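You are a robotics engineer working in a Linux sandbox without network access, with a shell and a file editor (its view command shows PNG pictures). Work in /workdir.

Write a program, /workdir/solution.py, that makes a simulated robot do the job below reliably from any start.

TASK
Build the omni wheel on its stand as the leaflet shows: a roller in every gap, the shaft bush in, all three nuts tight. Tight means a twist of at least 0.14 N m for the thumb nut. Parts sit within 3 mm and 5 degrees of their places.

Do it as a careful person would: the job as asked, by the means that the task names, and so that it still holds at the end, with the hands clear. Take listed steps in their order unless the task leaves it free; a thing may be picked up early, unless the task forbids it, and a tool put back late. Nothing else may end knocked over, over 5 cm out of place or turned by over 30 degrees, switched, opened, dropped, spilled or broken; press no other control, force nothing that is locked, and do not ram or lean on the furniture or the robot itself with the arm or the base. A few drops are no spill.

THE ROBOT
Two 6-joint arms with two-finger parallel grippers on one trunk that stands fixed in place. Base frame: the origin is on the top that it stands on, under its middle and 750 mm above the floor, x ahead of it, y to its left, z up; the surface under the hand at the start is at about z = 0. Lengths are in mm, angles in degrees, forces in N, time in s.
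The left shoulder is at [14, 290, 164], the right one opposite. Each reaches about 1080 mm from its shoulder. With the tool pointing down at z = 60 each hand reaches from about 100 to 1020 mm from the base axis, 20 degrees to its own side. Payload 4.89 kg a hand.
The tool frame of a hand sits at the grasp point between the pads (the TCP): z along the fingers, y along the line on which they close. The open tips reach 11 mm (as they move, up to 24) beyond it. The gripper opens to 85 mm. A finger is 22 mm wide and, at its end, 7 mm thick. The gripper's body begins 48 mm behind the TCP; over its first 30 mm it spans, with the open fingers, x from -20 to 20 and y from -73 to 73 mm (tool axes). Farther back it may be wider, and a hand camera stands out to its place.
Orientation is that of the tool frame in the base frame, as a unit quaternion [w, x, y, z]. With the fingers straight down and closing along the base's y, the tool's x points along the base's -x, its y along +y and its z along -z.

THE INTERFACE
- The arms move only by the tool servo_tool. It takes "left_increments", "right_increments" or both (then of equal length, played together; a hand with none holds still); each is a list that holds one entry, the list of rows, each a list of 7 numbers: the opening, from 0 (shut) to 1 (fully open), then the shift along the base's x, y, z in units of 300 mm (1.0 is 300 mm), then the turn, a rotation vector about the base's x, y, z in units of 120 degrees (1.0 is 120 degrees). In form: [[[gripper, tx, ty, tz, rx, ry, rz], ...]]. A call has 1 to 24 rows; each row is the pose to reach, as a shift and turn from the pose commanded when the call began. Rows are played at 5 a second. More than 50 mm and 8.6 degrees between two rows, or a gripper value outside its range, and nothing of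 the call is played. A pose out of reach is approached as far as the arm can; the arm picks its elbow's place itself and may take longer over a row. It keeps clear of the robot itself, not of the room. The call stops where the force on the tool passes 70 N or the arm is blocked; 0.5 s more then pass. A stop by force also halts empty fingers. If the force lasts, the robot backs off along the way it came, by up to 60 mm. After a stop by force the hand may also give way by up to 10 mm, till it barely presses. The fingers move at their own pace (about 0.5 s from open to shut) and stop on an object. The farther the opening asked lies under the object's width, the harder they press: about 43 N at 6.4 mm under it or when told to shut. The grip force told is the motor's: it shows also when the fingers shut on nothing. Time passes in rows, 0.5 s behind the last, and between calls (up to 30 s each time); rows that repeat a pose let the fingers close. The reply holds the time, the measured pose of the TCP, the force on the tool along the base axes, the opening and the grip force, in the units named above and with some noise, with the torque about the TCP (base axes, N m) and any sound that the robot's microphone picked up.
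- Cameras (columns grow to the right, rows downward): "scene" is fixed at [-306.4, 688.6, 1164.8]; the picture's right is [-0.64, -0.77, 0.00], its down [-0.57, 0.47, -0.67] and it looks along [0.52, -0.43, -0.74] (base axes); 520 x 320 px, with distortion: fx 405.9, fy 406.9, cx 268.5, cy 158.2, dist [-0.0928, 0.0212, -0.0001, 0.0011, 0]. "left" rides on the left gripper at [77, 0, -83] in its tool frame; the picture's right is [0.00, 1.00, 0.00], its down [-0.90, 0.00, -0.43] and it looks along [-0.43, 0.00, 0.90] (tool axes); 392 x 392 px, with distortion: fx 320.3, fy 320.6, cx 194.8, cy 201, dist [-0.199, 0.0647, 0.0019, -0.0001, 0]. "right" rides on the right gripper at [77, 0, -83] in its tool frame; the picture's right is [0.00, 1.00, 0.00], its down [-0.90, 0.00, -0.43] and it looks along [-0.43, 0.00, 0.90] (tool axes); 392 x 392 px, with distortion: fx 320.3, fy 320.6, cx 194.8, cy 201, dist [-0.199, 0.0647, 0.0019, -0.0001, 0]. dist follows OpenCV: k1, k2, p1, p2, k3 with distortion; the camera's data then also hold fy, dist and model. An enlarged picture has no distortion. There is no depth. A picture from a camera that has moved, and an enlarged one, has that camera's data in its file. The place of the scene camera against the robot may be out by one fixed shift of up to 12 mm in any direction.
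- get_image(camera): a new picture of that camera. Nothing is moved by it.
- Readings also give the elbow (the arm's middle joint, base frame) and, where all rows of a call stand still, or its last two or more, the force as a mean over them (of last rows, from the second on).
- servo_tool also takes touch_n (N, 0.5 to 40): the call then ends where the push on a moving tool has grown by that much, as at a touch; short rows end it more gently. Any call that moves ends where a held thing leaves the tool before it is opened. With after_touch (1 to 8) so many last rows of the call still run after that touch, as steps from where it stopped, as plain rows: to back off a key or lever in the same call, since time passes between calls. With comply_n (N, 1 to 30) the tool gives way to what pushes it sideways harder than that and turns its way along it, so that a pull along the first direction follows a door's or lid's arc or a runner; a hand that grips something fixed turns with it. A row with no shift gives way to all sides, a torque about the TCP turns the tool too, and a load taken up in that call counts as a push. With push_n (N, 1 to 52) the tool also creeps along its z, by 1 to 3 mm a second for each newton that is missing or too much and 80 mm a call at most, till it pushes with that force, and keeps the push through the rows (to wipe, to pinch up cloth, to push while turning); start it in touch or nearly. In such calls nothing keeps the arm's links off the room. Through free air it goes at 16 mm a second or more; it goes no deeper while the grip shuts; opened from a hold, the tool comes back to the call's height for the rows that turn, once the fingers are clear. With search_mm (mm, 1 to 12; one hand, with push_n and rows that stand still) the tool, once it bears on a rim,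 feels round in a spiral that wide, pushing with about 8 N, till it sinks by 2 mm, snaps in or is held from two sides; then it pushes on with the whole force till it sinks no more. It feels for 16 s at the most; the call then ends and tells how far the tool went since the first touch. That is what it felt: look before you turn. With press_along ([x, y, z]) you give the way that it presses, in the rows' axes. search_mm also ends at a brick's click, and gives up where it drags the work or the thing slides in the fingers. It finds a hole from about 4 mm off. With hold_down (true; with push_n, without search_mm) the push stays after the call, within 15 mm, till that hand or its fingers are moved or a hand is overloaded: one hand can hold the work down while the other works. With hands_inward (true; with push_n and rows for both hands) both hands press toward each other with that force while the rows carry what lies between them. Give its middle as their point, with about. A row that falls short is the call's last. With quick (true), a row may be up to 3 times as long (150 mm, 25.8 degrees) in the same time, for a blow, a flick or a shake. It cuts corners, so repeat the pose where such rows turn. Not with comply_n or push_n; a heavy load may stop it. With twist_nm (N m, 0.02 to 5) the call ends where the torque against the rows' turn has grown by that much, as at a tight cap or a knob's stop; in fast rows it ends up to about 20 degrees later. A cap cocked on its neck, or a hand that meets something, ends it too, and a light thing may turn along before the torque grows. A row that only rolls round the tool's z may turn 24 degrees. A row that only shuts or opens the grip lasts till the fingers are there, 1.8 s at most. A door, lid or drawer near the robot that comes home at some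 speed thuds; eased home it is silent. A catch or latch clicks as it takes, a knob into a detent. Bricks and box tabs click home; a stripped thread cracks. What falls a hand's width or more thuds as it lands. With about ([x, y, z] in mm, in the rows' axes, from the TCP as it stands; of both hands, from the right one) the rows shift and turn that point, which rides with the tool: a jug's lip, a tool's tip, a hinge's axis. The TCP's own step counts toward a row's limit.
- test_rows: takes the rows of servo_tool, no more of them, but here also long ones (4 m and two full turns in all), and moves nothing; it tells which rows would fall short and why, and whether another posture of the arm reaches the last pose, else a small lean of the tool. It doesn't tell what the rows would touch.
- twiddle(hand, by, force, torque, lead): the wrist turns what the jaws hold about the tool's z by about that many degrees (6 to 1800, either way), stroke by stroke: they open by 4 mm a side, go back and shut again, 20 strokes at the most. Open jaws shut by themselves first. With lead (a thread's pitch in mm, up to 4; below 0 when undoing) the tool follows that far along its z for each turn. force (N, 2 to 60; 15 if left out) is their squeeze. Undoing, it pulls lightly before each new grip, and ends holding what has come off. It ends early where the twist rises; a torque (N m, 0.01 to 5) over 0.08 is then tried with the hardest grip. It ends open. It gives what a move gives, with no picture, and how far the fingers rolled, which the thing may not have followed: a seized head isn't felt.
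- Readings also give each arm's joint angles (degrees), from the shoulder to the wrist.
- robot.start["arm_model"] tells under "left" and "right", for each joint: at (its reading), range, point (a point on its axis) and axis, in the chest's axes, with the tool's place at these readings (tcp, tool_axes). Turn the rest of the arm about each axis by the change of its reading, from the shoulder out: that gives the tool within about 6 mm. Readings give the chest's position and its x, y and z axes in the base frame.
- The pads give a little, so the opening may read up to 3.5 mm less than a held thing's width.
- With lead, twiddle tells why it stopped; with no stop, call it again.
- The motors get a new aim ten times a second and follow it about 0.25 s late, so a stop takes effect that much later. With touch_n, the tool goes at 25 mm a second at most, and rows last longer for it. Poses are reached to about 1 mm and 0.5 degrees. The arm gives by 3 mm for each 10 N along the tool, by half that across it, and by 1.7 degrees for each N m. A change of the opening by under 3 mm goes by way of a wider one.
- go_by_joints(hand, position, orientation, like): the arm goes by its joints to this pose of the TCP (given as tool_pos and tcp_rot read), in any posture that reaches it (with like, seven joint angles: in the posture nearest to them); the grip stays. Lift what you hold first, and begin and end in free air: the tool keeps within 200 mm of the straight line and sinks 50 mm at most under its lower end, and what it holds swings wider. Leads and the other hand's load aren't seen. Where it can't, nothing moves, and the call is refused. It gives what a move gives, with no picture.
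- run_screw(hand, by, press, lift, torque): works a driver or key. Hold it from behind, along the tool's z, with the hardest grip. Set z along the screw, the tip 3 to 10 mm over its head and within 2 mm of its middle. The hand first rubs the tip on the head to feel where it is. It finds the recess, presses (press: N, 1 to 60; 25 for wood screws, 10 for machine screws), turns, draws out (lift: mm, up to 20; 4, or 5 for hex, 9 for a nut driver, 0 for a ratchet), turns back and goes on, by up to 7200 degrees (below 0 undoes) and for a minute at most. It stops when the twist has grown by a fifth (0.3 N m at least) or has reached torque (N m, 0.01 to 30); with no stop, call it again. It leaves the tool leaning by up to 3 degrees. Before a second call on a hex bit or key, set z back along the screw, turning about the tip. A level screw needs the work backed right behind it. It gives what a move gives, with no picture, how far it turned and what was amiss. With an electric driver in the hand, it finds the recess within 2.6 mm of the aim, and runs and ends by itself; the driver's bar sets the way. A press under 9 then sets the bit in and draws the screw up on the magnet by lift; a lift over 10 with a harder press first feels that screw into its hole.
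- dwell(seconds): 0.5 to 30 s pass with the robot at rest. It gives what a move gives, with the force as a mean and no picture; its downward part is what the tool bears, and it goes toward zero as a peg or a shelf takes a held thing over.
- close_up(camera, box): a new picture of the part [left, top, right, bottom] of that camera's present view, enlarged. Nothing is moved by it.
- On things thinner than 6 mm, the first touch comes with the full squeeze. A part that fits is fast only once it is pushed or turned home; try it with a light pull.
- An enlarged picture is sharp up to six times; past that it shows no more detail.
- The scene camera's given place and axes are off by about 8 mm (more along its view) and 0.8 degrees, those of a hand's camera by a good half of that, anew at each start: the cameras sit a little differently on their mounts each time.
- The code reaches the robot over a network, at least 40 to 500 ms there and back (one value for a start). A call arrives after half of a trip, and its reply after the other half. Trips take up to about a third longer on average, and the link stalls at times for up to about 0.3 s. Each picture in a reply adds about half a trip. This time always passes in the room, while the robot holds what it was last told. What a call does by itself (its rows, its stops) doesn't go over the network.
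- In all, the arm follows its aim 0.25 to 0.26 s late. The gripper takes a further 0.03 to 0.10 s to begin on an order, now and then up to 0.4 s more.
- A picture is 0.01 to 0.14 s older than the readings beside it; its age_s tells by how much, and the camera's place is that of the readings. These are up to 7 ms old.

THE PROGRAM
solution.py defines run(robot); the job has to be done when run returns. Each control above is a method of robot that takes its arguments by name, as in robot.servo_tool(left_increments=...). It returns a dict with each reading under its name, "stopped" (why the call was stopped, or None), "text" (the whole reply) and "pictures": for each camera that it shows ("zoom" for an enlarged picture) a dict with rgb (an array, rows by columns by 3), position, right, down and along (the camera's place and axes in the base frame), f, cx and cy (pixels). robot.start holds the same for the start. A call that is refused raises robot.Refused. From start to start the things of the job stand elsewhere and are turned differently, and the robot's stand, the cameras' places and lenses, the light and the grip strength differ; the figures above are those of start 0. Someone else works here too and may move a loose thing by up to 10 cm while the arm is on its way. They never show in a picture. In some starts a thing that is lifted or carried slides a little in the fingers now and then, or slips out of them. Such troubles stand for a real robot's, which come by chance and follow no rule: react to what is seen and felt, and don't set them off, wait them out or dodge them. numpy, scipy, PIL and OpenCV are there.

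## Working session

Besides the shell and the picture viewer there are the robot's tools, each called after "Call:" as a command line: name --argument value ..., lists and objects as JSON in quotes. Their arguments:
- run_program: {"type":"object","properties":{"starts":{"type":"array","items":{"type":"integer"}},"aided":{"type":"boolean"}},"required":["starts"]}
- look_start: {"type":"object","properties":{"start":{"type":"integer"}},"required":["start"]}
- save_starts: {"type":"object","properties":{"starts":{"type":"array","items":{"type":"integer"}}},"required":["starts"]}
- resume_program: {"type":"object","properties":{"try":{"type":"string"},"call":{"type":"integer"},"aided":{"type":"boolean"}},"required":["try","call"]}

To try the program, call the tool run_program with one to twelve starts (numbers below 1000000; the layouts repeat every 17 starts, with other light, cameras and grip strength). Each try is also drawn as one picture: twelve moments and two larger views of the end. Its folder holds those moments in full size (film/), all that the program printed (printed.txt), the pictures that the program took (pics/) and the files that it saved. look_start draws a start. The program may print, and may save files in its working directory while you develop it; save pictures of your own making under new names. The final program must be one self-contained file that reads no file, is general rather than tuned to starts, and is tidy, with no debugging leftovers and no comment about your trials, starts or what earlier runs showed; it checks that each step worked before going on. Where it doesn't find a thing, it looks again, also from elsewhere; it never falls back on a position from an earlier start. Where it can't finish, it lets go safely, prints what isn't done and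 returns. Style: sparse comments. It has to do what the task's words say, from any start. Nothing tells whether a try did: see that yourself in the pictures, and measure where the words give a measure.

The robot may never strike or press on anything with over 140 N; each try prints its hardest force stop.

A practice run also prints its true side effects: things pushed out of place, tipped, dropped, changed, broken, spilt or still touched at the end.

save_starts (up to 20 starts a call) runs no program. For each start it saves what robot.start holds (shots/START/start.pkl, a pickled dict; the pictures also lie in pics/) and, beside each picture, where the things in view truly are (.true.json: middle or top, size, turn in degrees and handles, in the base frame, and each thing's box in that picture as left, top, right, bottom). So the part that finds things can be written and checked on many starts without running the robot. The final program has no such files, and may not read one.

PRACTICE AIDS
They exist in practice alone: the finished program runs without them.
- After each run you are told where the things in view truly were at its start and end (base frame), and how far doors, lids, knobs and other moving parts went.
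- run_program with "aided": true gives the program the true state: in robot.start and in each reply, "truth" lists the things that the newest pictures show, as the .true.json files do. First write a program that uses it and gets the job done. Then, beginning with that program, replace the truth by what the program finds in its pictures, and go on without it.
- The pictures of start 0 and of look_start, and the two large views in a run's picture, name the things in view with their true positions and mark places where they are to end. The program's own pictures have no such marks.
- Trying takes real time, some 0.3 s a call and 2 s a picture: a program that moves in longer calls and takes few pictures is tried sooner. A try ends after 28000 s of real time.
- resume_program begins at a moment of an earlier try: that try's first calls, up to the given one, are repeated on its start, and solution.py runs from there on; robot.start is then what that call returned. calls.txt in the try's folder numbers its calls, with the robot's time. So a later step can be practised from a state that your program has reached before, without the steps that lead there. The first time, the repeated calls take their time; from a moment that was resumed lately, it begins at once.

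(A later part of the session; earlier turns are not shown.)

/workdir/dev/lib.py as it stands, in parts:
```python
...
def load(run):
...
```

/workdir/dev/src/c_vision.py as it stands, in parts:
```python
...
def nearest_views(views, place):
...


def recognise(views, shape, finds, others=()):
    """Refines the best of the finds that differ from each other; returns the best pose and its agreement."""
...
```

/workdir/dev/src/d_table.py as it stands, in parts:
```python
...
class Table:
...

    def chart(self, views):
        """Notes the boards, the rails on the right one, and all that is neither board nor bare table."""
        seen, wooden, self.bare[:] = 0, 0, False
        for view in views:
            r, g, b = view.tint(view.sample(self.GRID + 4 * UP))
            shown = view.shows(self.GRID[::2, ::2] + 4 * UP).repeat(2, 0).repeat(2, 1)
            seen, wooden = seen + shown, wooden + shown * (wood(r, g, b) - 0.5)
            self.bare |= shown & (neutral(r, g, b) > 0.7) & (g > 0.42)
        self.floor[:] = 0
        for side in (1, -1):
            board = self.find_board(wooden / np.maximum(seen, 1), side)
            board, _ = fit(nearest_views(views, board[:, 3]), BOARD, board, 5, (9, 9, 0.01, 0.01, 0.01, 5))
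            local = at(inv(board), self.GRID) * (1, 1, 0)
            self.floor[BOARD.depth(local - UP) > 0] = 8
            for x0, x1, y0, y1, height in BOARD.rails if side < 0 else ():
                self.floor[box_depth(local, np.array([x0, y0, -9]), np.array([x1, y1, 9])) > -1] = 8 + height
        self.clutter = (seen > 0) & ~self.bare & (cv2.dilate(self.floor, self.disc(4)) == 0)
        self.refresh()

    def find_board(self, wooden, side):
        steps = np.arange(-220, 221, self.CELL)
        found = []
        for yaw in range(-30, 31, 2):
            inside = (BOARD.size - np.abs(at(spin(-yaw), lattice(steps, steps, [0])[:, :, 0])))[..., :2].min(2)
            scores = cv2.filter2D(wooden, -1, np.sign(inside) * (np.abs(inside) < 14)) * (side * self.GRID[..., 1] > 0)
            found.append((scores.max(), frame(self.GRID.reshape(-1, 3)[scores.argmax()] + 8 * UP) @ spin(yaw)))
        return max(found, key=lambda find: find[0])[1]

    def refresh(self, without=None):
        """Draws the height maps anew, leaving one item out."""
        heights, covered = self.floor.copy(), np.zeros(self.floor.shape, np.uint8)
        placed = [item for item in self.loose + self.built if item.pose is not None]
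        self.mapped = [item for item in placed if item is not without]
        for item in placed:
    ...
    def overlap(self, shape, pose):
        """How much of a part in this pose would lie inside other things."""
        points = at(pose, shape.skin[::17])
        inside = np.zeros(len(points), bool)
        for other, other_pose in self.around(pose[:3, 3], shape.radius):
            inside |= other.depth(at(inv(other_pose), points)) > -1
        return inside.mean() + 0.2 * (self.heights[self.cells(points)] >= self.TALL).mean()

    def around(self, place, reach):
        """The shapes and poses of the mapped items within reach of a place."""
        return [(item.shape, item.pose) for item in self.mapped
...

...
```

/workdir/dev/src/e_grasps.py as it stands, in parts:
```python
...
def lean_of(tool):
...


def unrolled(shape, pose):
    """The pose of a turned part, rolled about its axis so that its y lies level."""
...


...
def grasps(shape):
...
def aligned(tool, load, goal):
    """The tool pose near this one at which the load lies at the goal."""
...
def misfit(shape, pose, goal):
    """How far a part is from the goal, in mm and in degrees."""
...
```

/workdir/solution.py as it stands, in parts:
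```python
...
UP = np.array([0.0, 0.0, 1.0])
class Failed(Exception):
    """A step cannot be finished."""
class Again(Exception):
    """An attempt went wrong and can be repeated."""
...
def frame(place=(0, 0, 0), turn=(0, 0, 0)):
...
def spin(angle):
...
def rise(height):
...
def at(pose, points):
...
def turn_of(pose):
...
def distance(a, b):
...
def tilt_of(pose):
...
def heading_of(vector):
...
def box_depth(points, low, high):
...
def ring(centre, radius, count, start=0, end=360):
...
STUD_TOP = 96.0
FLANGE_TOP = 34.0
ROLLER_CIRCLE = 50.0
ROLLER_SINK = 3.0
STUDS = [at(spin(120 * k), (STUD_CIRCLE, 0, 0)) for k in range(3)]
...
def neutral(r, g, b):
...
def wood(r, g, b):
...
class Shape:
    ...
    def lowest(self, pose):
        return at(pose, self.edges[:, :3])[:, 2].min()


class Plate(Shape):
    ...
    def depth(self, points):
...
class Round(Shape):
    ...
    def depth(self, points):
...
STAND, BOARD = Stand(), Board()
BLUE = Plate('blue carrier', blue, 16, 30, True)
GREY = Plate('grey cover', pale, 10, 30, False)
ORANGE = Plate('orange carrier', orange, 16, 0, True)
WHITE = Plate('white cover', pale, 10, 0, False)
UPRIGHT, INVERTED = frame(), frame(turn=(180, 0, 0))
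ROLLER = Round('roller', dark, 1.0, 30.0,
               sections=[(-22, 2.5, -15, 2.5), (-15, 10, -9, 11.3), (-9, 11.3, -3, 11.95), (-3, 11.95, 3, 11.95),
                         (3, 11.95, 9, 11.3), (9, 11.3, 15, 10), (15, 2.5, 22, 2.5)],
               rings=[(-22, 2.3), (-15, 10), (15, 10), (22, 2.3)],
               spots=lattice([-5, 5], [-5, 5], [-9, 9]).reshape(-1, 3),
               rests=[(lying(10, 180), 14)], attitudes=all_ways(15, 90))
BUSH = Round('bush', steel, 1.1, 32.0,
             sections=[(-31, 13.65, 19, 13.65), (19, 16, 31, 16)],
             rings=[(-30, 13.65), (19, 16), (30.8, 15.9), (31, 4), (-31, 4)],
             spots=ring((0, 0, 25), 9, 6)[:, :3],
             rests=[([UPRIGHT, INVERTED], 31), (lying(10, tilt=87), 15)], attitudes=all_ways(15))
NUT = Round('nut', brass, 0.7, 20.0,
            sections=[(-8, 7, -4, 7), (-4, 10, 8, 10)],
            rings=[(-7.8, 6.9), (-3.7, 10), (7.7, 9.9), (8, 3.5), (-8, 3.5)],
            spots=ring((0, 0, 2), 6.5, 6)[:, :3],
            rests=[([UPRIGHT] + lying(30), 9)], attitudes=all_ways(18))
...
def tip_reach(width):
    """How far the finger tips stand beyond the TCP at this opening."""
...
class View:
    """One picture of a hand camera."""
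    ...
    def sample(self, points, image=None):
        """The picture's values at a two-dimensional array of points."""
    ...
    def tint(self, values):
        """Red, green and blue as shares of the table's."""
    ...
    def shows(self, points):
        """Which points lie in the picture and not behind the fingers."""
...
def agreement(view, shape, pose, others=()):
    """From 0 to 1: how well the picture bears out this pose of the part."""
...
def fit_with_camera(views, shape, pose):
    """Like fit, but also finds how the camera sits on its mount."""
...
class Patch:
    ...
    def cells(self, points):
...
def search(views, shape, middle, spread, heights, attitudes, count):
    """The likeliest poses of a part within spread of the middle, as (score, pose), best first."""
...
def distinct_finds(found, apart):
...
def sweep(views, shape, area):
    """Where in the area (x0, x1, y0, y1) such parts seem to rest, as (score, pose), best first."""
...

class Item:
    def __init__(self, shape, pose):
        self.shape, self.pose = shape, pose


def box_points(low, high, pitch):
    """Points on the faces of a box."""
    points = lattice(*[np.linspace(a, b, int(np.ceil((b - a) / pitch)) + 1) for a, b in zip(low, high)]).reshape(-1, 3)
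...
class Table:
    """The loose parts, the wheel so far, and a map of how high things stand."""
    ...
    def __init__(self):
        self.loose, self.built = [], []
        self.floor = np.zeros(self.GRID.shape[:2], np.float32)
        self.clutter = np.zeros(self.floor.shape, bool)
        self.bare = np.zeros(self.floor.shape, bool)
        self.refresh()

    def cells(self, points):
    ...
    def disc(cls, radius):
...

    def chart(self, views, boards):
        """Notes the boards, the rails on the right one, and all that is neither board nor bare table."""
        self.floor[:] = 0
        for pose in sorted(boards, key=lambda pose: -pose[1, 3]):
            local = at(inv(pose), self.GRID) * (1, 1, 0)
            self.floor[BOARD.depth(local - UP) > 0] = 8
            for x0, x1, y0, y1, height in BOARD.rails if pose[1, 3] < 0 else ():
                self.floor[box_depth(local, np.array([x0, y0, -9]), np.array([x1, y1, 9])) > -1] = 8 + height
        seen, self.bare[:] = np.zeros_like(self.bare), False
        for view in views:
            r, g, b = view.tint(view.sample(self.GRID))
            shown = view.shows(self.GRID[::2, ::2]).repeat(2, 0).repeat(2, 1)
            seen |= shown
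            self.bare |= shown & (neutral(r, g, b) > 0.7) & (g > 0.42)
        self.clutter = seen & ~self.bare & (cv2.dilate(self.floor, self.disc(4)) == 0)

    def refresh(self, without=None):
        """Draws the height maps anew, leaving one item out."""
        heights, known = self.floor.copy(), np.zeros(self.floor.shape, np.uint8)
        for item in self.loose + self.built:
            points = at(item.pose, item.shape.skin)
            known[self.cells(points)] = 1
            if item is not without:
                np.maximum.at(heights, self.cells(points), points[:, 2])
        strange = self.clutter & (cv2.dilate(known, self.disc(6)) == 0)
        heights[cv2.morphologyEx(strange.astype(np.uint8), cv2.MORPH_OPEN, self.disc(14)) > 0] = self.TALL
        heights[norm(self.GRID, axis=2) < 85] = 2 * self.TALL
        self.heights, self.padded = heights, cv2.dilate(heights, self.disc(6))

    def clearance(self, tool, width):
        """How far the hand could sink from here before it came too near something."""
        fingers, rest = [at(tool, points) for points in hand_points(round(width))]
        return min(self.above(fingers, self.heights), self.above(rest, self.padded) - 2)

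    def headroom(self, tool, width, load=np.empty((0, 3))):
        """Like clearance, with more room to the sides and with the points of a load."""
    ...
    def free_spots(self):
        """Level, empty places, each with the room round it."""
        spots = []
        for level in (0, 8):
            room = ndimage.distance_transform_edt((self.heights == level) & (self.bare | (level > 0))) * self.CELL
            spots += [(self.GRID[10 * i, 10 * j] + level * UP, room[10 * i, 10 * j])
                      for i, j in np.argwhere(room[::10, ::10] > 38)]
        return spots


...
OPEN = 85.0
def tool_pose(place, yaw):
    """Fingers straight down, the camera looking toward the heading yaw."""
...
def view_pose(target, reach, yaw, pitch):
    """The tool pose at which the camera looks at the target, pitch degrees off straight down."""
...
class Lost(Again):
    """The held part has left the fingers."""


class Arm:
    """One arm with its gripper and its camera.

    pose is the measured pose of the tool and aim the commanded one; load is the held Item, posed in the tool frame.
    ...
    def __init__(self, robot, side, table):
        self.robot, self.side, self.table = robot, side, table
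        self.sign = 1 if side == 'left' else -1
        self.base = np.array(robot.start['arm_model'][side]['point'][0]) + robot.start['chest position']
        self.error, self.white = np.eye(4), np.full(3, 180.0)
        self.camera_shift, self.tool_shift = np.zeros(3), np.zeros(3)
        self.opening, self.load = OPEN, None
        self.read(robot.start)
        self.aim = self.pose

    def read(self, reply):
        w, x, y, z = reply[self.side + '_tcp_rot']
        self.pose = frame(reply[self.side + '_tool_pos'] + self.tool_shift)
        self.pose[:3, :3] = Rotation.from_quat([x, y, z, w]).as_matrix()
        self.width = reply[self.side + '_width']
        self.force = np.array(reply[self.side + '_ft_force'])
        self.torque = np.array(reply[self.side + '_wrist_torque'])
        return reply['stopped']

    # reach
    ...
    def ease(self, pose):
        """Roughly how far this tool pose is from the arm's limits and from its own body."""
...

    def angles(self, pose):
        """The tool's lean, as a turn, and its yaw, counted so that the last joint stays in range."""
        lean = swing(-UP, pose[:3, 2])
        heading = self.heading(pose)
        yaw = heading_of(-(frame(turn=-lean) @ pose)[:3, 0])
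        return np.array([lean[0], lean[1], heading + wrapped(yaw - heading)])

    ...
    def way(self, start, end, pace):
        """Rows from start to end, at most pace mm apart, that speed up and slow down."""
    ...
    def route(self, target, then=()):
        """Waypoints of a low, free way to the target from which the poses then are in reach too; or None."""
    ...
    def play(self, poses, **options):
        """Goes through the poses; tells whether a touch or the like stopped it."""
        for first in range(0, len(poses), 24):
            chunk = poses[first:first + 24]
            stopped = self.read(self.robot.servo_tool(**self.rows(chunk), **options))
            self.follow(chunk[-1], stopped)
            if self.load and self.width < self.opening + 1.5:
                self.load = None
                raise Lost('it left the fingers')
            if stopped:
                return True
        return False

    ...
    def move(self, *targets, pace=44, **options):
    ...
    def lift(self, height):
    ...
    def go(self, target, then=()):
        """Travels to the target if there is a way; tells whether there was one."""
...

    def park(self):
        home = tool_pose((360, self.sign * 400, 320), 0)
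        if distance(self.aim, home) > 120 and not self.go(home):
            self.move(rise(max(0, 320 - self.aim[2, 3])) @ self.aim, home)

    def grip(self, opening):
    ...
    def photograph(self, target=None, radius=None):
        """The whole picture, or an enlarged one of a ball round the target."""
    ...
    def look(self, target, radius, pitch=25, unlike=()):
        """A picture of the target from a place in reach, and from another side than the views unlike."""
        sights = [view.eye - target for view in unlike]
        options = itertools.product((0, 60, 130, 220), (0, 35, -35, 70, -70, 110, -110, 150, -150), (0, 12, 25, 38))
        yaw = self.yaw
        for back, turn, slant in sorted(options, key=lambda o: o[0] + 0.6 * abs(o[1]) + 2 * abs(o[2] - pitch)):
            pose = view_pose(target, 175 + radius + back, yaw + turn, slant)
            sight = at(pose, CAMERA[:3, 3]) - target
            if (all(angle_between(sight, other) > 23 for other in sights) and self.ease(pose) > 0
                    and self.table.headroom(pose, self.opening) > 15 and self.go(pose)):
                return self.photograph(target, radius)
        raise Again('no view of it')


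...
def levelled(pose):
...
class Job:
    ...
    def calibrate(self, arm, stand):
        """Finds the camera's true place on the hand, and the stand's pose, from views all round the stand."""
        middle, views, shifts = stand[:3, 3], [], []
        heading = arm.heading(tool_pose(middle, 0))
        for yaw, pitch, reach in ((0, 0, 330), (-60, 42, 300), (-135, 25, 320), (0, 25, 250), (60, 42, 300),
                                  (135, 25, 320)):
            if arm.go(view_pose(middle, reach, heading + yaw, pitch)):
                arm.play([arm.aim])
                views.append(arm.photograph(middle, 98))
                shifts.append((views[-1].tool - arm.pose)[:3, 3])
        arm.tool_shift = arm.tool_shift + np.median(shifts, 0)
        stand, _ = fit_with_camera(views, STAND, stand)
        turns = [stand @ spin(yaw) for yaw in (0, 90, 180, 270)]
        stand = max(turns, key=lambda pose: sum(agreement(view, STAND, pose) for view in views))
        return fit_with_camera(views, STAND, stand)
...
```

View /tmp/p.png

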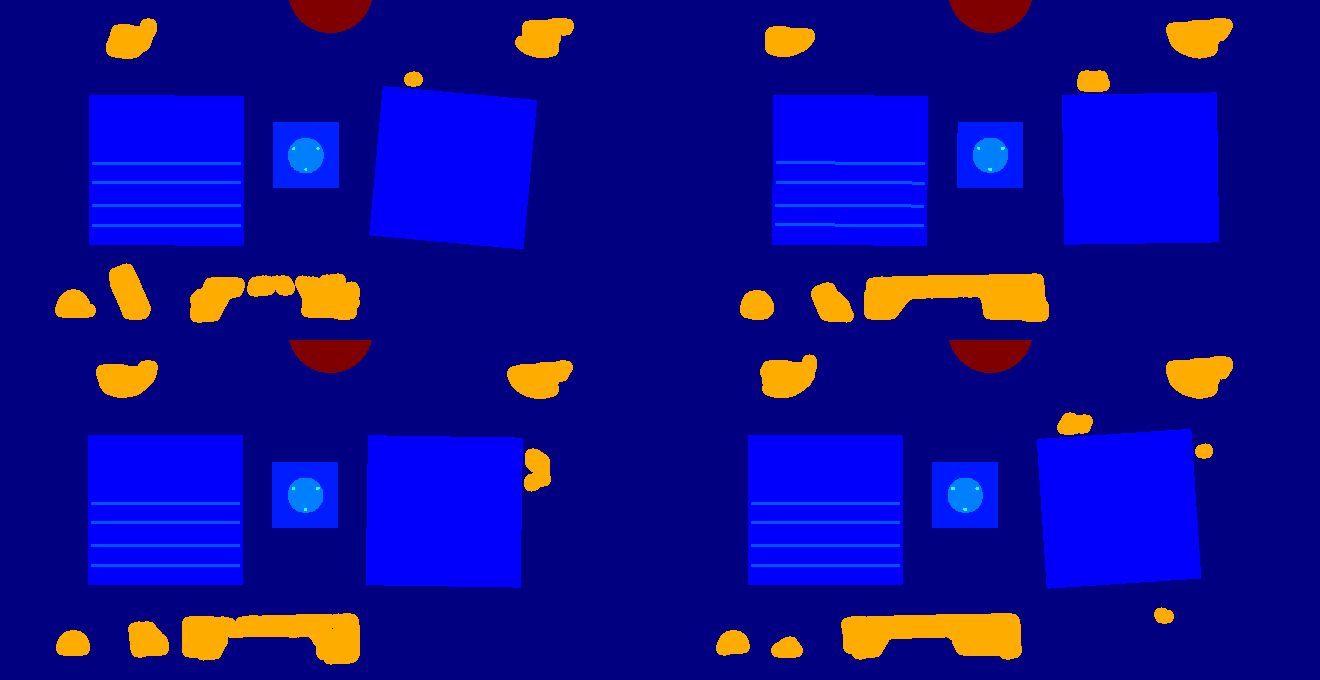

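```bash
cd /workdir/dev; cat > ed.py <<'E'
def sub(p,a,b):
    s=open(p).read(); assert s.count(a)==1,(p,a,s.count(a)); open(p,'w').write(s.replace(a,b))
def between(p,a,b,new):
    s=open(p).read(); i=s.index(a); j=s.index(b,i) if b else len(s); open(p,'w').write(s[:i]+new+s[j:])
A,B,C,D,Ea,Eg,F=['/workdir/dev/src/'+n+'.py' for n in 'a_geometry b_shapes c_vision d_table e_arm e_grasps f_job'.split()]
E
python3 - <<'E'
from ed import *
between(D,'    def chart(','    def find_board','''    def chart(self, views):
        """Notes the boards, the rails on the right one, and how high all else may reach."""
        seen, wooden = 0, 0
        for view in views:
            shown = view.shows(self.GRID[::2, ::2] + 8 * UP).repeat(2, 0).repeat(2, 1)
            seen, wooden = seen + shown, wooden + shown * (wood(*view.tint(view.sample(self.GRID + 8 * UP))) - 0.5)
        self.floor[:] = 0
        for side in (1, -1):
            board = self.find_board(wooden / np.maximum(seen, 1), side)
            board, _ = fit(nearest_views(views, board[:, 3]), BOARD, board, 5, (9, 9, 0.01, 0.01, 0.01, 5))
            local = at(inv(board), self.GRID) * (1, 1, 0)
            self.floor[BOARD.depth(local - UP) > 0] = 8
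            for x0, x1, y0, y1, height in BOARD.rails if side < 0 else ():
                self.floor[box_depth(local, np.array([x0, y0, -9]), np.array([x1, y1, 9])) > -1] = 8 + height
        off_boards = cv2.dilate(self.floor, self.disc(4)) == 0
        self.clutter = self.hull(views) * (off_boards & (self.GRID[..., 0] > 150))
        self.refresh()

    def hull(self, views):
        """For each cell, the height from which some picture shows bare table behind it."""
        masks = []
        for view in views:
            r, g, b = view.tint(view.image)
            bare = ((neutral(r, g, b) > 0.7) & (g > 0.42)).astype(np.uint8)
            masks.append(cv2.erode(cv2.morphologyEx(bare, cv2.MORPH_OPEN, np.ones((9, 9))), None, borderValue=0))
        heights, hidden = 0, True
        for height in np.arange(0, self.TALL, 15):
            for view, mask in zip(views, masks):
                hidden = hidden & (view.sample(self.GRID[::2, ::2] + height * UP, mask) == 0)
            heights = heights + 15 * hidden
        return heights.repeat(2, 0).repeat(2, 1).astype(np.float32)

''')
between(D,'    def refresh(','    def clearance','''    def refresh(self, without=None):
        """Draws the height maps anew, leaving one item out."""
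        heights, covered = self.floor.copy(), np.zeros(self.floor.shape, np.uint8)
        placed = [item for item in self.loose + self.built if item.pose is not None]
        self.mapped = [item for item in placed if item is not without]
        for item in placed:
            points = at(item.pose, item.shape.skin)
            covered[self.cells(points)] = 1
            if item is not without:
                np.maximum.at(heights, self.cells(points), points[:, 2])
        self.clutter[cv2.dilate(covered, self.disc(6)) > 0] = 0
        broad = cv2.morphologyEx(self.clutter, cv2.MORPH_OPEN, self.disc(14)) > 0
        self.heights = np.maximum(heights, self.clutter * broad)
        self.padded = cv2.dilate(self.heights, self.disc(6))

''')
sub(D,'''        self.clutter = np.zeros(self.floor.shape, bool)
        self.bare = np.zeros(self.floor.shape, bool)
''','''        self.clutter = self.floor.copy()
''')
sub(D,"(self.heights == level) & (self.bare | (level > 0))","(self.heights == level) & (self.GRID[..., 0] > 150)")
sub(D,"(self.heights[self.cells(points)] >= self.TALL).mean()","(self.heights[self.cells(points)] > 110).mean()")
E
cat > src/f_job.py <<'E'
# ---------------------------------------------------------------- finding the parts

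ORDER = [BLUE] + 6 * [ROLLER] + [GREY, ORANGE] + 6 * [ROLLER] + [WHITE, BUSH] + 3 * [NUT]
AREA = (90, 660, -660, 660)
SURE = 0.45


def table_white(views):
    pixels = np.vstack([view.image[::4, ::4].reshape(-1, 3) for view in views])
    level = pixels.min(1)
    return np.median(pixels[level > np.percentile(level, 65)], 0)


class Scout:
    """Looks for the stand and the parts, and keeps the table's map."""

    def __init__(self, arms, table):
        self.arms, self.table = arms, table
        self.views, self.stand = [], None

    def arm_for(self, place):
        """The arm that serves this place; the other one gets out of the way."""
        arm, other = self.arms if place[1] > self.stand[1, 3] + 100 else self.arms[::-1]
        other.park()
        return arm

    def overview(self, rows=(290, 460), columns=(40, 240, 450)):
        self.views = []
        for arm, other in itertools.permutations(self.arms):
            other.park()
            views = []
            for index, y in enumerate(columns):
                for x in rows[::(-1) ** (index + 1)]:
                    arm.move(rise(max(0, 330 - arm.aim[2, 3])) @ arm.aim, view_pose((x, arm.sign * y - 25, 0), 450, 0, 0))
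                    views.append(arm.photograph())
            arm.white = table_white(views)
            self.views += views

    def begin(self):
        for rows in ((290, 460), (210, 380)):
            self.overview(rows)
            for _, guess in sweep(self.views, STAND, (150, 550, -250, 250))[:2]:
                stands = [self.calibrate(arm, guess) for arm in self.arms]
                if all(stand is not None for stand in stands):
                    return self.map_table(stands)
        raise Failed('the stand was not found')

    def calibrate(self, arm, guess):
        """Finds the camera's true place on the hand, and the stand's pose, from views all round the stand."""
        middle, views, shifts = guess[:3, 3], [], []
        heading = arm.heading(tool_pose(middle, 0))
        for yaw, pitch, reach in ((-135, 25, 320), (-60, 42, 300), (0, 25, 250), (135, 25, 320), (60, 42, 300),
                                  (0, 0, 330)):
            if arm.go(view_pose(middle, reach, heading + yaw, pitch)):
                views.append(arm.photograph(middle, 98))
                arm.play([arm.aim])
                shifts.append((views[-1].tool - arm.pose)[:3, 3])
        arm.park()
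        for reach in (20, 10, 30) if len(views) > 2 else ():
            arm.error = frame()
            stand, _ = fit_with_camera(views, STAND, guess, reach)
            stand = max((stand @ spin(yaw) for yaw in (0, 90, 180, 270)),
                        key=lambda pose: sum(agreement(view, STAND, pose) for view in views))
            stand, score = fit_with_camera(views, STAND, stand, 2)
            if score > SURE:
                arm.shift(np.median(shifts, 0), 0)
                return stand
        arm.error = frame()
        return None

    def map_table(self, stands):
        self.stand = levelled(np.mean(stands, 0))
        self.stand[2, 3] = FLANGE_TOP
        for arm, stand in zip(self.arms, stands):
            arm.shift(*2 * [(self.stand - stand)[:3, 3]])
        self.table.built.append(Item(STAND, self.stand))
        self.table.chart(self.views)
        for shape in (BLUE, ORANGE, WHITE, GREY, NUT, ROLLER, BUSH):
            poses = self.spot(shape, self.views, AREA) + [None] * ORDER.count(shape)
            self.table.loose += [Item(shape, pose) for pose in poses[:ORDER.count(shape)]]
            self.table.refresh()

    def spot(self, shape, views, area):
        """Poses of such parts that are not yet in the map, likeliest first."""
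        finds = [(score, pose) for score, pose in sweep(views, shape, area) if self.table.overlap(shape, pose) < 0.25]
        ranked = []
        for score, pose in sorted(finds, key=lambda find: -find[0])[:70]:
            near = [view for view in nearest_views(views, pose[:, 3])
                    if view.shows(at(pose, shape.edges[:, :3])).mean() > 0.7]
            if near:
                pose, _ = fit(near, shape, pose, 2, (3, 3, 3, 3, 3, 9))
                score += np.mean([agreement(view, shape.marks or shape, pose) for view in near])
                ranked.append((score - self.table.overlap(shape, pose), pose))
        return [pose for _, pose in distinct_finds(ranked, max(17, 0.9 * shape.radius))]

    def examine(self, arm, shape, place, spread, heights):
        """Looks for a part near the place from two sides; returns its pose, the agreement and the views."""
        views = []
        for pitch in (0, 25):
            views.append(arm.look(place, shape.radius + spread + 4, pitch, views))
        finds = search(views, shape, place, spread, heights, shape.attitudes, 400)
        finds = (find for find in finds if self.table.overlap(shape, find[1]) < 0.4)
        return *recognise(views, shape, finds, self.table.around(place, shape.radius + spread)), views

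    def guesses(self, item):
        """Places where the item may lie, from near its last place to all over the table."""
        shape = item.shape
        if item.pose is not None:
            yield item.pose[:3, 3]
        if item.place is not None:
            place = item.place * (1, 1, 0) + 20 * UP
            arm = self.arm_for(place)
            top = 110 if norm((place - self.stand[:3, 3])[:2]) < 120 else 50
            pose, score, _ = self.examine(arm, shape, place + top / 4 * UP, 45, np.arange(8, top, 4))
            if score > 0.3:
                yield pose[:3, 3]
            views = []
            for pitch in (0, 25):
                views.append(arm.look(place, 170, pitch, views))
            for pose in self.spot(shape, views, place[:2].repeat(2) + (-140, 140, -140, 140))[:2]:
                yield pose[:3, 3]
        for rows, columns in (((290, 460), (40, 240, 450)), ((210, 370, 520), (10, 160, 340, 520))):
            self.overview(rows, columns)
            for pose in self.spot(shape, self.views, AREA)[:4]:
                yield pose[:3, 3]
            place = self.stand[:3, 3] + 20 * UP
            pose, score, _ = self.examine(self.arm_for(place), shape, place, 70, np.arange(16, 112, 4))
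            if score > 0.3:
                yield pose[:3, 3]

    def locate(self, item):
        """Measures the item's pose from near; returns the arm that saw it and its views."""
        for place in self.guesses(item):
            self.table.refresh(item)
            arm = self.arm_for(place)
            try:
                pose, score, views = self.examine(arm, item.shape, place, 10, place[2] + np.arange(-12, 13, 3))
            except Again:
                continue
            if score > SURE:
                item.pose, item.place = unrolled(item.shape, pose), pose[:3, 3]
                return arm, views
        raise Failed(f'a {item.shape.name} was not found')


# ---------------------------------------------------------------- the job

class Job:
    def __init__(self, robot):
        self.robot, self.table = robot, Table()
        self.arms = [Arm(robot, side, self.table) for side in ('left', 'right')]
        self.scout = Scout(self.arms, self.table)

    def build(self):
        self.scout.begin()
        for shape in ORDER:
            self.install(shape)

    def seat(self, shape):
        """Where the next part of this shape belongs."""
        stand, built = self.scout.stand, self.table.built
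        top = [item for item in built if not isinstance(item.shape, Round)][-1]
        count = sum(item.shape is shape for item in built)
        level = rise(top.pose[2, 3] - FLANGE_TOP) @ stand
        if shape is ROLLER:
            gap = top.pose @ spin(top.shape.first_gap + 60 * count)
            return unrolled(shape, gap @ frame((ROLLER_CIRCLE, 0, -ROLLER_SINK), (90, 0, 0)))
        if shape is NUT:
            return level @ frame(STUDS[count] + NUT.half * UP)
        return level @ rise(12 - BUSH.half if shape is BUSH else shape.thickness)

    def install(self, shape):
        item, seat = next(item for item in self.table.loose if item.shape is shape), self.seat(shape)
        for _ in range(10):
            try:
                if self.attempt(item, seat):
                    self.table.loose.remove(item)
                    self.table.built.append(item)
                    return self.table.refresh()
            except Again as trouble:
                print(f'{shape.name}: {trouble}; trying again')
                self.empty_hands(item)
        raise Failed(f'the {shape.name} could not be fitted')

    def attempt(self, item, seat):
        """Takes the item one move nearer to its seat; tells whether it is there now."""
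        arm, views = self.scout.locate(item)
        grasp, goal, tool = self.plan(arm, item, seat)
        self.pick(arm, item, grasp, views)
        try:
            if goal is not seat:
                self.set_down(arm, item, goal, tool)
                return False
            if item.shape is NUT:
                self.screw_on(arm, seat, tool)
            else:
                self.insert(arm, seat, tool)
        except Lost as loss:
            item.pose, item.place = None, loss.place
            raise
        self.check_seated(arm, item, seat)
        return True

    # planning

    def plan(self, arm, item, seat):
        """A grasp, a goal for the item and the tool's pose there. The goal is the seat or a place to grip it anew."""
        shape, options = item.shape, []
        for grasp in grasps(shape):
            tool = item.pose @ grasp.tool
            if lean_of(tool) < 52 and arm.ease(tool) > -15:
                ways = [tool @ rise(-back) for back in (0, 12, 30)]
                if min(self.table.clearance(pose, grasp.width + extra) for pose in ways for extra in (0, 12)) > 0.5:
                    cramped = self.table.headroom(tool, grasp.width + 12) < 0
                    options.append((grasp.cost + arm.effort(tool) + 15 * cramped, grasp))
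        options.sort(key=lambda option: option[0])

        @functools.cache
        def reachable(grasp):
            tool = item.pose @ grasp.tool
            return arm.route(tool @ rise(-30), [tool, rise(25) @ tool]) is not None

        for goal in itertools.chain([seat], self.rests(arm, item)):
            plans = []
            for cost, grasp in [option for option in options if option[1].mounts or goal is not seat][:150]:
                for tool in (goal @ same @ grasp.tool for same in shape.alike):
                    if lean_of(tool) < (5 if shape is ROLLER and goal is seat else 47) and arm.ease(tool) > 5:
                        plans.append((cost + arm.effort(tool), grasp, tool))
            for _, grasp, tool in sorted(plans, key=lambda plan: plan[0]):
                if (goal is seat or self.table.clearance(tool, grasp.width + 6) > 0.5) and reachable(grasp):
                    return grasp, goal, tool
        raise Failed(f'a {shape.name} lies where it cannot be gripped')

    def rests(self, arm, item):
        """Poses at a free place in which the item can be put down, the most useful first."""
        spots = [(norm(place - item.place) - 3 * min(room, 70) + 2 * max(0, place[0] - 330), place)
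                 for place, room in self.table.free_spots()
                 if room > item.shape.radius + 10 and arm.ease(tool_pose(place + 30 * UP, 0)) > 40
                 and arm.sign * (place[1] - self.scout.stand[1, 3] - 100) > 30]
        if spots:
            place = min(spots, key=lambda spot: spot[0])[1]
            yaws = 180 + arm.heading(tool_pose(place, 0)) + np.array([70, -70, 100, -100, 0, 180])
            if isinstance(item.shape, Plate):
                attitudes = item.shape.attitudes[::5]
            else:
                attitudes = [UPRIGHT] * (item.shape is not ROLLER) + [spin(yaw) @ frame(turn=(0, 90, 0)) for yaw in yaws]
            for attitude in attitudes:
                yield frame(place - item.shape.lowest(attitude) * UP) @ attitude

    # handling

    def pick(self, arm, item, grasp, views):
        shape = item.shape
        arm.opening = grasp.width + 12
        arm.reach(item.pose @ grasp.tool @ rise(-30))
        view = arm.photograph(item.place, shape.radius + 10)
        pose, score = fit([view], shape, item.pose, 2, (2, 2, 0.3, 2, 2, 2), others=self.table.around(item.place, 20))
        if score < 0.8 * SURE or distance(pose, item.pose) > 2:
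            raise Again('it has been moved')
        tool = item.pose @ grasp.tool
        if arm.move(tool, pace=5, touch_n=6) and distance(arm.pose, tool) > 2:
            arm.move(tool @ rise(-30))
            raise Again('the fingers met something')
        arm.grip(grasp.width - 9)
        if abs(arm.width - grasp.width) > 3:
            arm.grip(grasp.width + 12)
            arm.move(tool @ rise(-30))
            raise Again('the fingers missed it')
        arm.load, arm.source = Item(shape, inv(arm.pose) @ item.pose), tool
        arm.lift(25)

    def measure_load(self, arm):
        """Finds how the load sits in the fingers, where it may have slid."""
        shape, best = arm.load.shape, (None, 0)
        view = arm.photograph((arm.pose @ arm.load.pose)[:3, 3], shape.radius + 10)
        pads = rise(tip_reach(arm.width) - 3)
        for turn, x, z in itertools.product((0, 12, -12), (0, 5, -5), (0, 4, -4, 8)):
            guess = view.tool @ pads @ frame((x, 0, z), (0, turn, 0)) @ inv(pads) @ arm.load.pose
            best = max(best, fit([view], shape, guess, 2.5, (4, 1, 4, 1, 8, 1), view.tool), key=lambda found: found[1])
            if best[1] > 0.7:
                break
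        if best[1] < SURE:
            raise Again('it does not show in the fingers')
        arm.load.pose = inv(view.tool) @ best[0]

    def lower(self, arm, goal, tool, entry, slack):
        """Lowers the load to the goal, feeling for the way in at the height entry above it."""
        arm.reach(rise(entry + 12) @ aligned(tool, arm.load, goal))
        for offset in np.vstack([np.zeros((2, 3)), ring((0, 0, 0), 1.2, 6)[:, :3]]):
            self.measure_load(arm)
            tool = frame(offset) @ aligned(tool, arm.load, goal)
            stop = rise(np.clip(0.7 - self.table.clearance(tool, arm.width + 6), 0, 8)) @ tool
            arm.move(rise(entry + 4) @ tool)
            if not arm.move(stop, pace=3, touch_n=6) or arm.pose[2, 3] - tool[2, 3] < slack:
                return
            arm.move(rise(entry + 8) @ tool, pace=14)
        raise Again('it does not go in')

    def release(self, arm, gap=7):
        arm.grip(arm.width + gap)
        arm.move(arm.aim @ rise(-12), rise(25) @ arm.aim @ rise(-12), pace=14)

    def insert(self, arm, seat, tool):
        shape = arm.load.shape
        if shape is ROLLER:
            self.lower(arm, seat, tool, 16, 2)
        elif shape is BUSH:
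            self.lower(arm, seat, tool, 60, 12)
        else:
            self.lower(arm, seat, tool, STUD_TOP - seat[2, 3] + shape.thickness, 8)
        self.release(arm)
        if shape is BUSH:
            self.press(arm, at(seat, (0, 0, BUSH.half)))

    def press(self, arm, place):
        """Pushes down on a place with shut fingers."""
        tool = tool_pose(place + tip_reach(0) * UP, arm.yaw)
        arm.move(rise(35) @ tool)
        arm.grip(0)
        arm.move(rise(-6) @ tool, pace=3, touch_n=15)
        arm.opening = 50
        arm.move(rise(35) @ tool, pace=14)

    def screw_on(self, arm, seat, tool):
        start = rise(STUD_TOP - 2 + NUT.half - seat[2, 3]) @ seat
        self.lower(arm, start, tool, 4, 6)
        raise Failed('stop')

    def set_down(self, arm, item, goal, tool):
        arm.reach(rise(20) @ aligned(tool, arm.load, goal))
        self.measure_load(arm)
        tool = aligned(tool, arm.load, goal)
        arm.move(rise(8) @ tool)
        arm.move(rise(-2) @ tool, pace=2, touch_n=2)
        item.pose, item.place = goal, goal[:3, 3]
        self.release(arm, 12)

    def empty_hands(self, item):
        """Puts back what a hand still holds."""
        for arm in self.arms:
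            try:
                if arm.load:
                    arm.reach(rise(25) @ arm.source)
                    arm.move(arm.source, pace=3, touch_n=4)
                    self.release(arm, 12)
            except Lost as loss:
                item.pose, item.place = None, loss.place

    def check_seated(self, arm, item, seat):
        shape, place = item.shape, seat[:3, 3]
        item.pose, item.place = seat, place
        views = [arm.photograph(place, shape.radius + 10)]
        views.append(arm.look(place, shape.radius + 10, 0, views))
        pose, score = fit(views, shape, seat, 2, others=self.table.around(place, shape.radius))
        off, turned = misfit(shape, pose, seat)
        if score < SURE or off > 2 or turned > 4:
            raise Again('it is not seated')
        if isinstance(shape, Plate):
            item.pose = rise(seat[2, 3] - pose[2, 3]) @ levelled(pose)


def run(robot):
    job = Job(robot)
    job.build()
E
python3 - <<'E'
from ed import *
sub(D,'''class Item:
    def __init__(self, shape, pose):
        self.shape, self.pose = shape, pose
''','''class Item:
    """A part, its pose if that is known, and the place where it last was."""

    def __init__(self, shape, pose):
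        self.shape, self.pose = shape, pose
        self.place = None if pose is None else pose[:3, 3]
''')
sub(B,"at(pose, self.edges[:, :3])[:, 2].min()","at(pose, self.skin)[:, 2].min()")
sub(Ea,'''has left the fingers."""
''','''has left the fingers."""

    def __init__(self, place):
        super().__init__('it slipped out')
        self.place = place
''')
sub(Ea,'''            if self.load and self.width < self.opening + 1.5:
                self.load = None
                raise Lost('it left the fingers')''','''            if self.load and (self.width < self.opening + 1.5 or 'left the tool' in (stopped or '')):
                place, self.load = (self.pose @ self.load.pose)[:3, 3], None
                raise Lost(place)''')
sub(Ea,"self.opening, self.load = OPEN, None","self.opening, self.load, self.source = OPEN, None, None")
sub(Ea,'''        return reply['stopped']
''','''        return reply['stopped'] and reply['text']

    def shift(self, tool, camera):
        """Corrects the places that the robot tells for the tool and for the camera."""
        self.tool_shift, self.camera_shift = self.tool_shift + tool, self.camera_shift + camera
        self.pose, self.aim = frame(tool) @ self.pose, frame(tool) @ self.aim
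''')
sub(Ea,'''    def angles(self''','''    def effort(self, pose):
        """How awkward a tool pose is."""
        x, y, yaw = self.angles(pose)
        return np.hypot(x, y) + 0.15 * abs(yaw - self.heading(pose)) + 2 * max(0, 15 - self.ease(pose))

    def angles(self''')
sub(Ea,'''    def park(self):
''','''    def reach(self, target):
        if not self.go(target):
            raise Again('the arm finds no way')

    def park(self):
''')
sub(Ea,'''        yaw = self.yaw
        for back''','''        yaw, self.opening = self.yaw, OPEN
        for back''')
E
cat > devhooks.py <<'E'

# ---- dev hooks
import pickle, time as _time, base64, traceback, builtins
np.set_printoptions(precision=2, suppress=True, linewidth=200)
_LOG = open('log.txt', 'w'); _N = [0]; _T = [0]; _T0 = _time.time()
def log(*a): builtins.print(f'[{_N[0]} {_T[0]:.0f}s]', *a, file=_LOG, flush=True)
def print(*a): log('PRINT', *a); builtins.print(*a)
def desc(T): return 'None' if T is None else f"{T[:3,3].round(2)} tilt {tilt_of(T):.1f} ax {heading_of(T[:3,2]):.0f} yaw {heading_of(T[:3,0]):.1f}"
class _Spy:
    def __init__(s, r): s.__dict__['r'] = r
    def __getattr__(s, k):
        f = getattr(s.r, k)
        if k in ('start', 'Refused'): return f
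        def g(**kw):
            rep = f(**kw); _N[0] += 1; _T[0] = rep.get('time', _T[0])
            extra = [l for l in rep['text'].split('\n') if not l.startswith(('left_', 'right_', 'time', 'chest', 'left joints', 'right joints', 'taken')) and 'times; it has' not in l and 'every row is in reach' not in l]
            h = 'left' if 'left_increments' in kw or kw.get('hand') == 'left' else 'right'
            if extra or rep['stopped']: log('      <', k, {a: b for a, b in kw.items() if 'incr' not in a}, ' | '.join(extra)[:400 if k == 'twiddle' else 110], '| STOP' if rep['stopped'] else '', rep.get(h + '_tool_pos', ''), rep.get(h + '_ft_force', ''), rep.get(h + '_width', ''))
            return rep
        return g
_photo = Arm.photograph; _vinit = View.__init__
def _vi(s, picture, camera, width): _vinit(s, picture, camera, width); s.raw = picture
View.__init__ = _vi
def _ph(s, target=None, radius=None):
    v = _photo(s, target, radius); v.n = _N[0]
    with open('views.pkl', 'ab') as f:
        pic = dict(v.raw); pic['rgb'] = cv2.imencode('.png', np.asarray(pic['rgb']))[1]
        pickle.dump(dict(n=_N[0], hand=s.side, pic=pic, width=s.width, error=s.error, white=s.white, target=target, shift=s.camera_shift, pose=s.pose), f)
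    return v
Arm.photograph = _ph
_fit = fit
def fit(views, shape, guess, *a, **k):
    pose, score = _fit(views, shape, guess, *a, **k)
    who = traceback.extract_stack(limit=2)[0].name
    if who not in ('spot', 'recognise', 'chart'):
        log('  fit', who, shape.name, [v.n for v in views], desc(pose), 'd', (pose - guess)[:3, 3], turn_of(pose @ inv(guess)).round(1), f'score {score:.2f}')
        with open('fits.pkl', 'ab') as f: pickle.dump((who, shape.name, [v.n for v in views], guess, pose, score, [(s.name, p) for s, p in k.get('others', ())]), f)
    return pose, score
def _wrap(cls, name, before=None, after=None):
    f = getattr(cls, name)
    def g(*a, **k):
        if before: before(*a, **k)
        r = f(*a, **k)
        if after: after(r, *a, **k)
        return r
    setattr(cls, name, g)
def _examined(r, s, arm, shape, place, spread, *a):
    log('  examine', arm.side, shape.name, place.round(1), spread, [v.n for v in r[2]], '->', desc(r[0]), f'score {r[1]:.2f}')
    with open('fits.pkl', 'ab') as f: pickle.dump(('examine', shape.name, [v.n for v in r[2]], frame(place), r[0], r[1], [(q.name, p) for q, p in s.table.around(place, shape.radius + spread)]), f)
_wrap(Scout, 'examine', after=_examined)
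_wrap(Scout, 'calibrate', after=lambda r, s, arm, g: log('calibrate', arm.side, desc(r), arm.error[:3, 3], turn_of(arm.error), arm.tool_shift))
_wrap(Scout, 'map_table', after=lambda r, s, st: [log('  map', i.shape.name, desc(i.pose)) for i in s.table.loose])
_wrap(Job, 'plan', after=lambda r, s, arm, item, seat: log('  plan', 'seat' if r[1] is seat else 'REST ' + desc(r[1]), 'pick', arm.angles(item.pose @ r[0].tool).round(), 'put', arm.angles(r[2]).round(), r[0].tool[:3, 3]))
_wrap(Arm, 'grip', after=lambda r, s, o: log(f'  grip {o:.1f} -> {s.width}', s.pose[:3, 3], 'err', (s.pose - s.aim)[:3, 3], 'F', s.force))
_SH = {s.name: s for s in (STAND, BLUE, GREY, ORANGE, WHITE, ROLLER, BUSH, NUT)}
def _dump(job, shape):
    log('=== STEP', len(job.table.built), shape.name, f'real {_time.time() - _T0:.0f}')
    items = lambda L: [dict(vars(i), shape=i.shape.name) for i in L]
    st = dict(arms=[{k: v for k, v in vars(a).items() if k not in ('robot', 'table')} for a in job.arms], stand=job.scout.stand, loose=items(job.table.loose), built=items(job.table.built), floor=job.table.floor, clutter=job.table.clutter, n=_N[0])
    import zlib; open(f'state{len(job.table.built)}.z', 'wb').write(zlib.compress(pickle.dumps(st)))
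_wrap(Job, 'install', before=_dump)
def _restore(job, blob):
    import zlib; st = pickle.loads(zlib.decompress(base64.b64decode(blob)))
    for a, d in zip(job.arms, st['arms']): vars(a).update(d)
    def items(L):
        out = []
        for d in L: i = Item(None, None); vars(i).update(d); i.shape = _SH[d['shape']]; out.append(i)
        return out
    job.scout.stand = st['stand']; t = job.table; t.loose, t.built, t.floor, t.clutter = items(st['loose']), items(st['built']), st['floor'], st['clutter']; t.refresh(); _N[0] = st['n']
_BLOB = None
_begin = Scout.begin; _build = Job.build
def _b(job):
    if _BLOB is None: return _build(job)
    _restore(job, _BLOB); Scout.begin = lambda s: None; done = len(job.table.built) - 1; inst = Job.install; cnt = itertools.count()
    Job.install = lambda s, shape: inst(s, shape) if next(cnt) >= done else None
    return _build(job)
Job.build = _b
_run = run
def run(robot):
    try: _run(_Spy(robot))
    except Exception: log(traceback.format_exc()); builtins.print(traceback.format_exc()[-300:])
    log('END', f'real {_time.time() - _T0:.0f}')
E
cat > build.py <<'E'
"""build.py [final] | [RUN STEP] [extra.py]"""
import sys,glob,base64,zlib,pickle,os
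d=os.path.dirname(os.path.abspath(__file__)); a=sys.argv[1:]
s=''.join(open(f).read() for f in sorted(glob.glob(d+'/src/*.py')))
if a!=['final']:
    s+=open(d+'/devhooks.py').read()
    if a and a[-1].endswith('.py'): s+=open(a.pop()).read()
    if a:
        z=open(f'{d}/../runs/{a[0]}/state{a[1]}.z','rb').read(); s+=f'\n_BLOB = {base64.b64encode(z)!r}\n'; print('resume at call',pickle.loads(zlib.decompress(z))['n'])
compile(s,'solution.py','exec'); open(d+'/../solution.py','w').write(s); print(len(s.splitlines()),'lines')
E
python3 build.py; python3 -m pyflakes ../solution.py 2>/dev/null | head; python3 t6.py | tail -3
```

```text
1494 lines
1.8534388542175293
1.774902105331421
0.01129770278930664 50725 16754 1818 1084
```

Call:
run_program --starts '[2]'

```text
start 2: the program ran to its end; ended at 633 s after 573 calls; force stops 0; side effects: none; picture: runs/010_start2/film.png
truly, at the start (base frame, mm): roller carrier middle [278.0, 414.0, 16.0], turned -74.0 degrees; rubber roller middle [450.0, -100.0, 22.0], turned -90.0 degrees; rubber roller middle [450.0, -152.0, 22.0], turned -90.0 degrees; rubber roller middle [450.0, -204.0, 22.0], turned -90.0 degrees; rubber roller middle [450.0, -256.0, 22.0], turned -90.0 degrees; rubber roller middle [450.0, -308.0, 22.0], turned -90.0 degrees; rubber roller middle [450.0, -360.0, 22.0], turned -90.0 degrees; carrier cover middle [430.0, 425.0, 13.0], turned -94.0 degrees; roller carrier middle [243.0, 249.0, 16.0], turned 25.0 degrees; rubber roller middle [365.0, -100.0, 22.0], turned -90.0 degrees; rubber roller middle [365.0, -152.0, 22.0], turned -90.0 degrees; rubber roller middle [365.0, -204.0, 22.0], turned -90.0 degrees; rubber roller middle [365.0, -256.0, 22.0], turned -90.0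 degrees; rubber roller middle [365.0, -308.0, 22.0], turned -90.0 degrees; rubber roller middle [365.0, -360.0, 22.0], turned -90.0 degrees; carrier cover middle [436.0, 248.0, 13.0], turned -73.0 degrees
truly, at the end (base frame, mm): roller carrier middle [330.0, 49.0, 42.0], turned -90.0 degrees; rubber roller middle [355.0, 92.0, 73.0], turned -121.0 degrees; rubber roller middle [451.0, -151.0, 22.0], turned -90.0 degrees; rubber roller middle [286.0, 74.0, 47.0], turned -30.0 degrees; rubber roller middle [330.0, 99.0, 47.0], turned 90.0 degrees; carrier cover middle [329.0, 50.0, 55.0], turned 150.0 degrees; roller carrier middle [330.0, 49.0, 68.0], turned 30.0 degrees; rubber roller middle [366.0, -100.0, 22.0], turned -90.0 degrees; rubber roller middle [379.0, 49.0, 73.0], turned 180.0 degrees; rubber roller middle [366.0, -204.0, 22.0], turned -90.0 degrees; rubber roller middle [368.0, -308.0, 28.0], turned -87.0 degrees; carrier cover middle [436.0, 248.0, 13.0], turned -73.0 degrees; shaft bush middle [442.0, -437.0, 31.0], turned -60.0 degrees; thumb nut middle [318.0, -147.0, 16.0], turned 111.0 degrees; wheel parts board middle [361.0, -230.0, 12.0], turned -90.0 degrees; drink bottle middle [631.0, -414.0, 118.0], turned -65.0 degrees
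roller: the arm finds no way; trying again
roller: the arm finds no way; trying again
roller: the arm finds no way; trying again
roller: the arm finds no way; trying again
roller: the arm finds no way; trying again
roller: the arm finds no way; trying again
roller: the arm finds no way; trying again
roller: the arm finds no way; trying again
roller: the arm finds no way; trying again
roller: the arm finds no way; trying again
roller: the arm finds no way; trying again

  File "solution.py", line 1205, in build
    self.install(shape)
    ~~~~~~~~~~~~^^^^^^^
  File "solution.py", line 1455, in g
    r = f(*a, **k)
  File "solution.py", line 1231, in install
    raise Failed(f'the {shape.name} could not be fitted')
<run_path>.Failed: the roller could not be fitted
```

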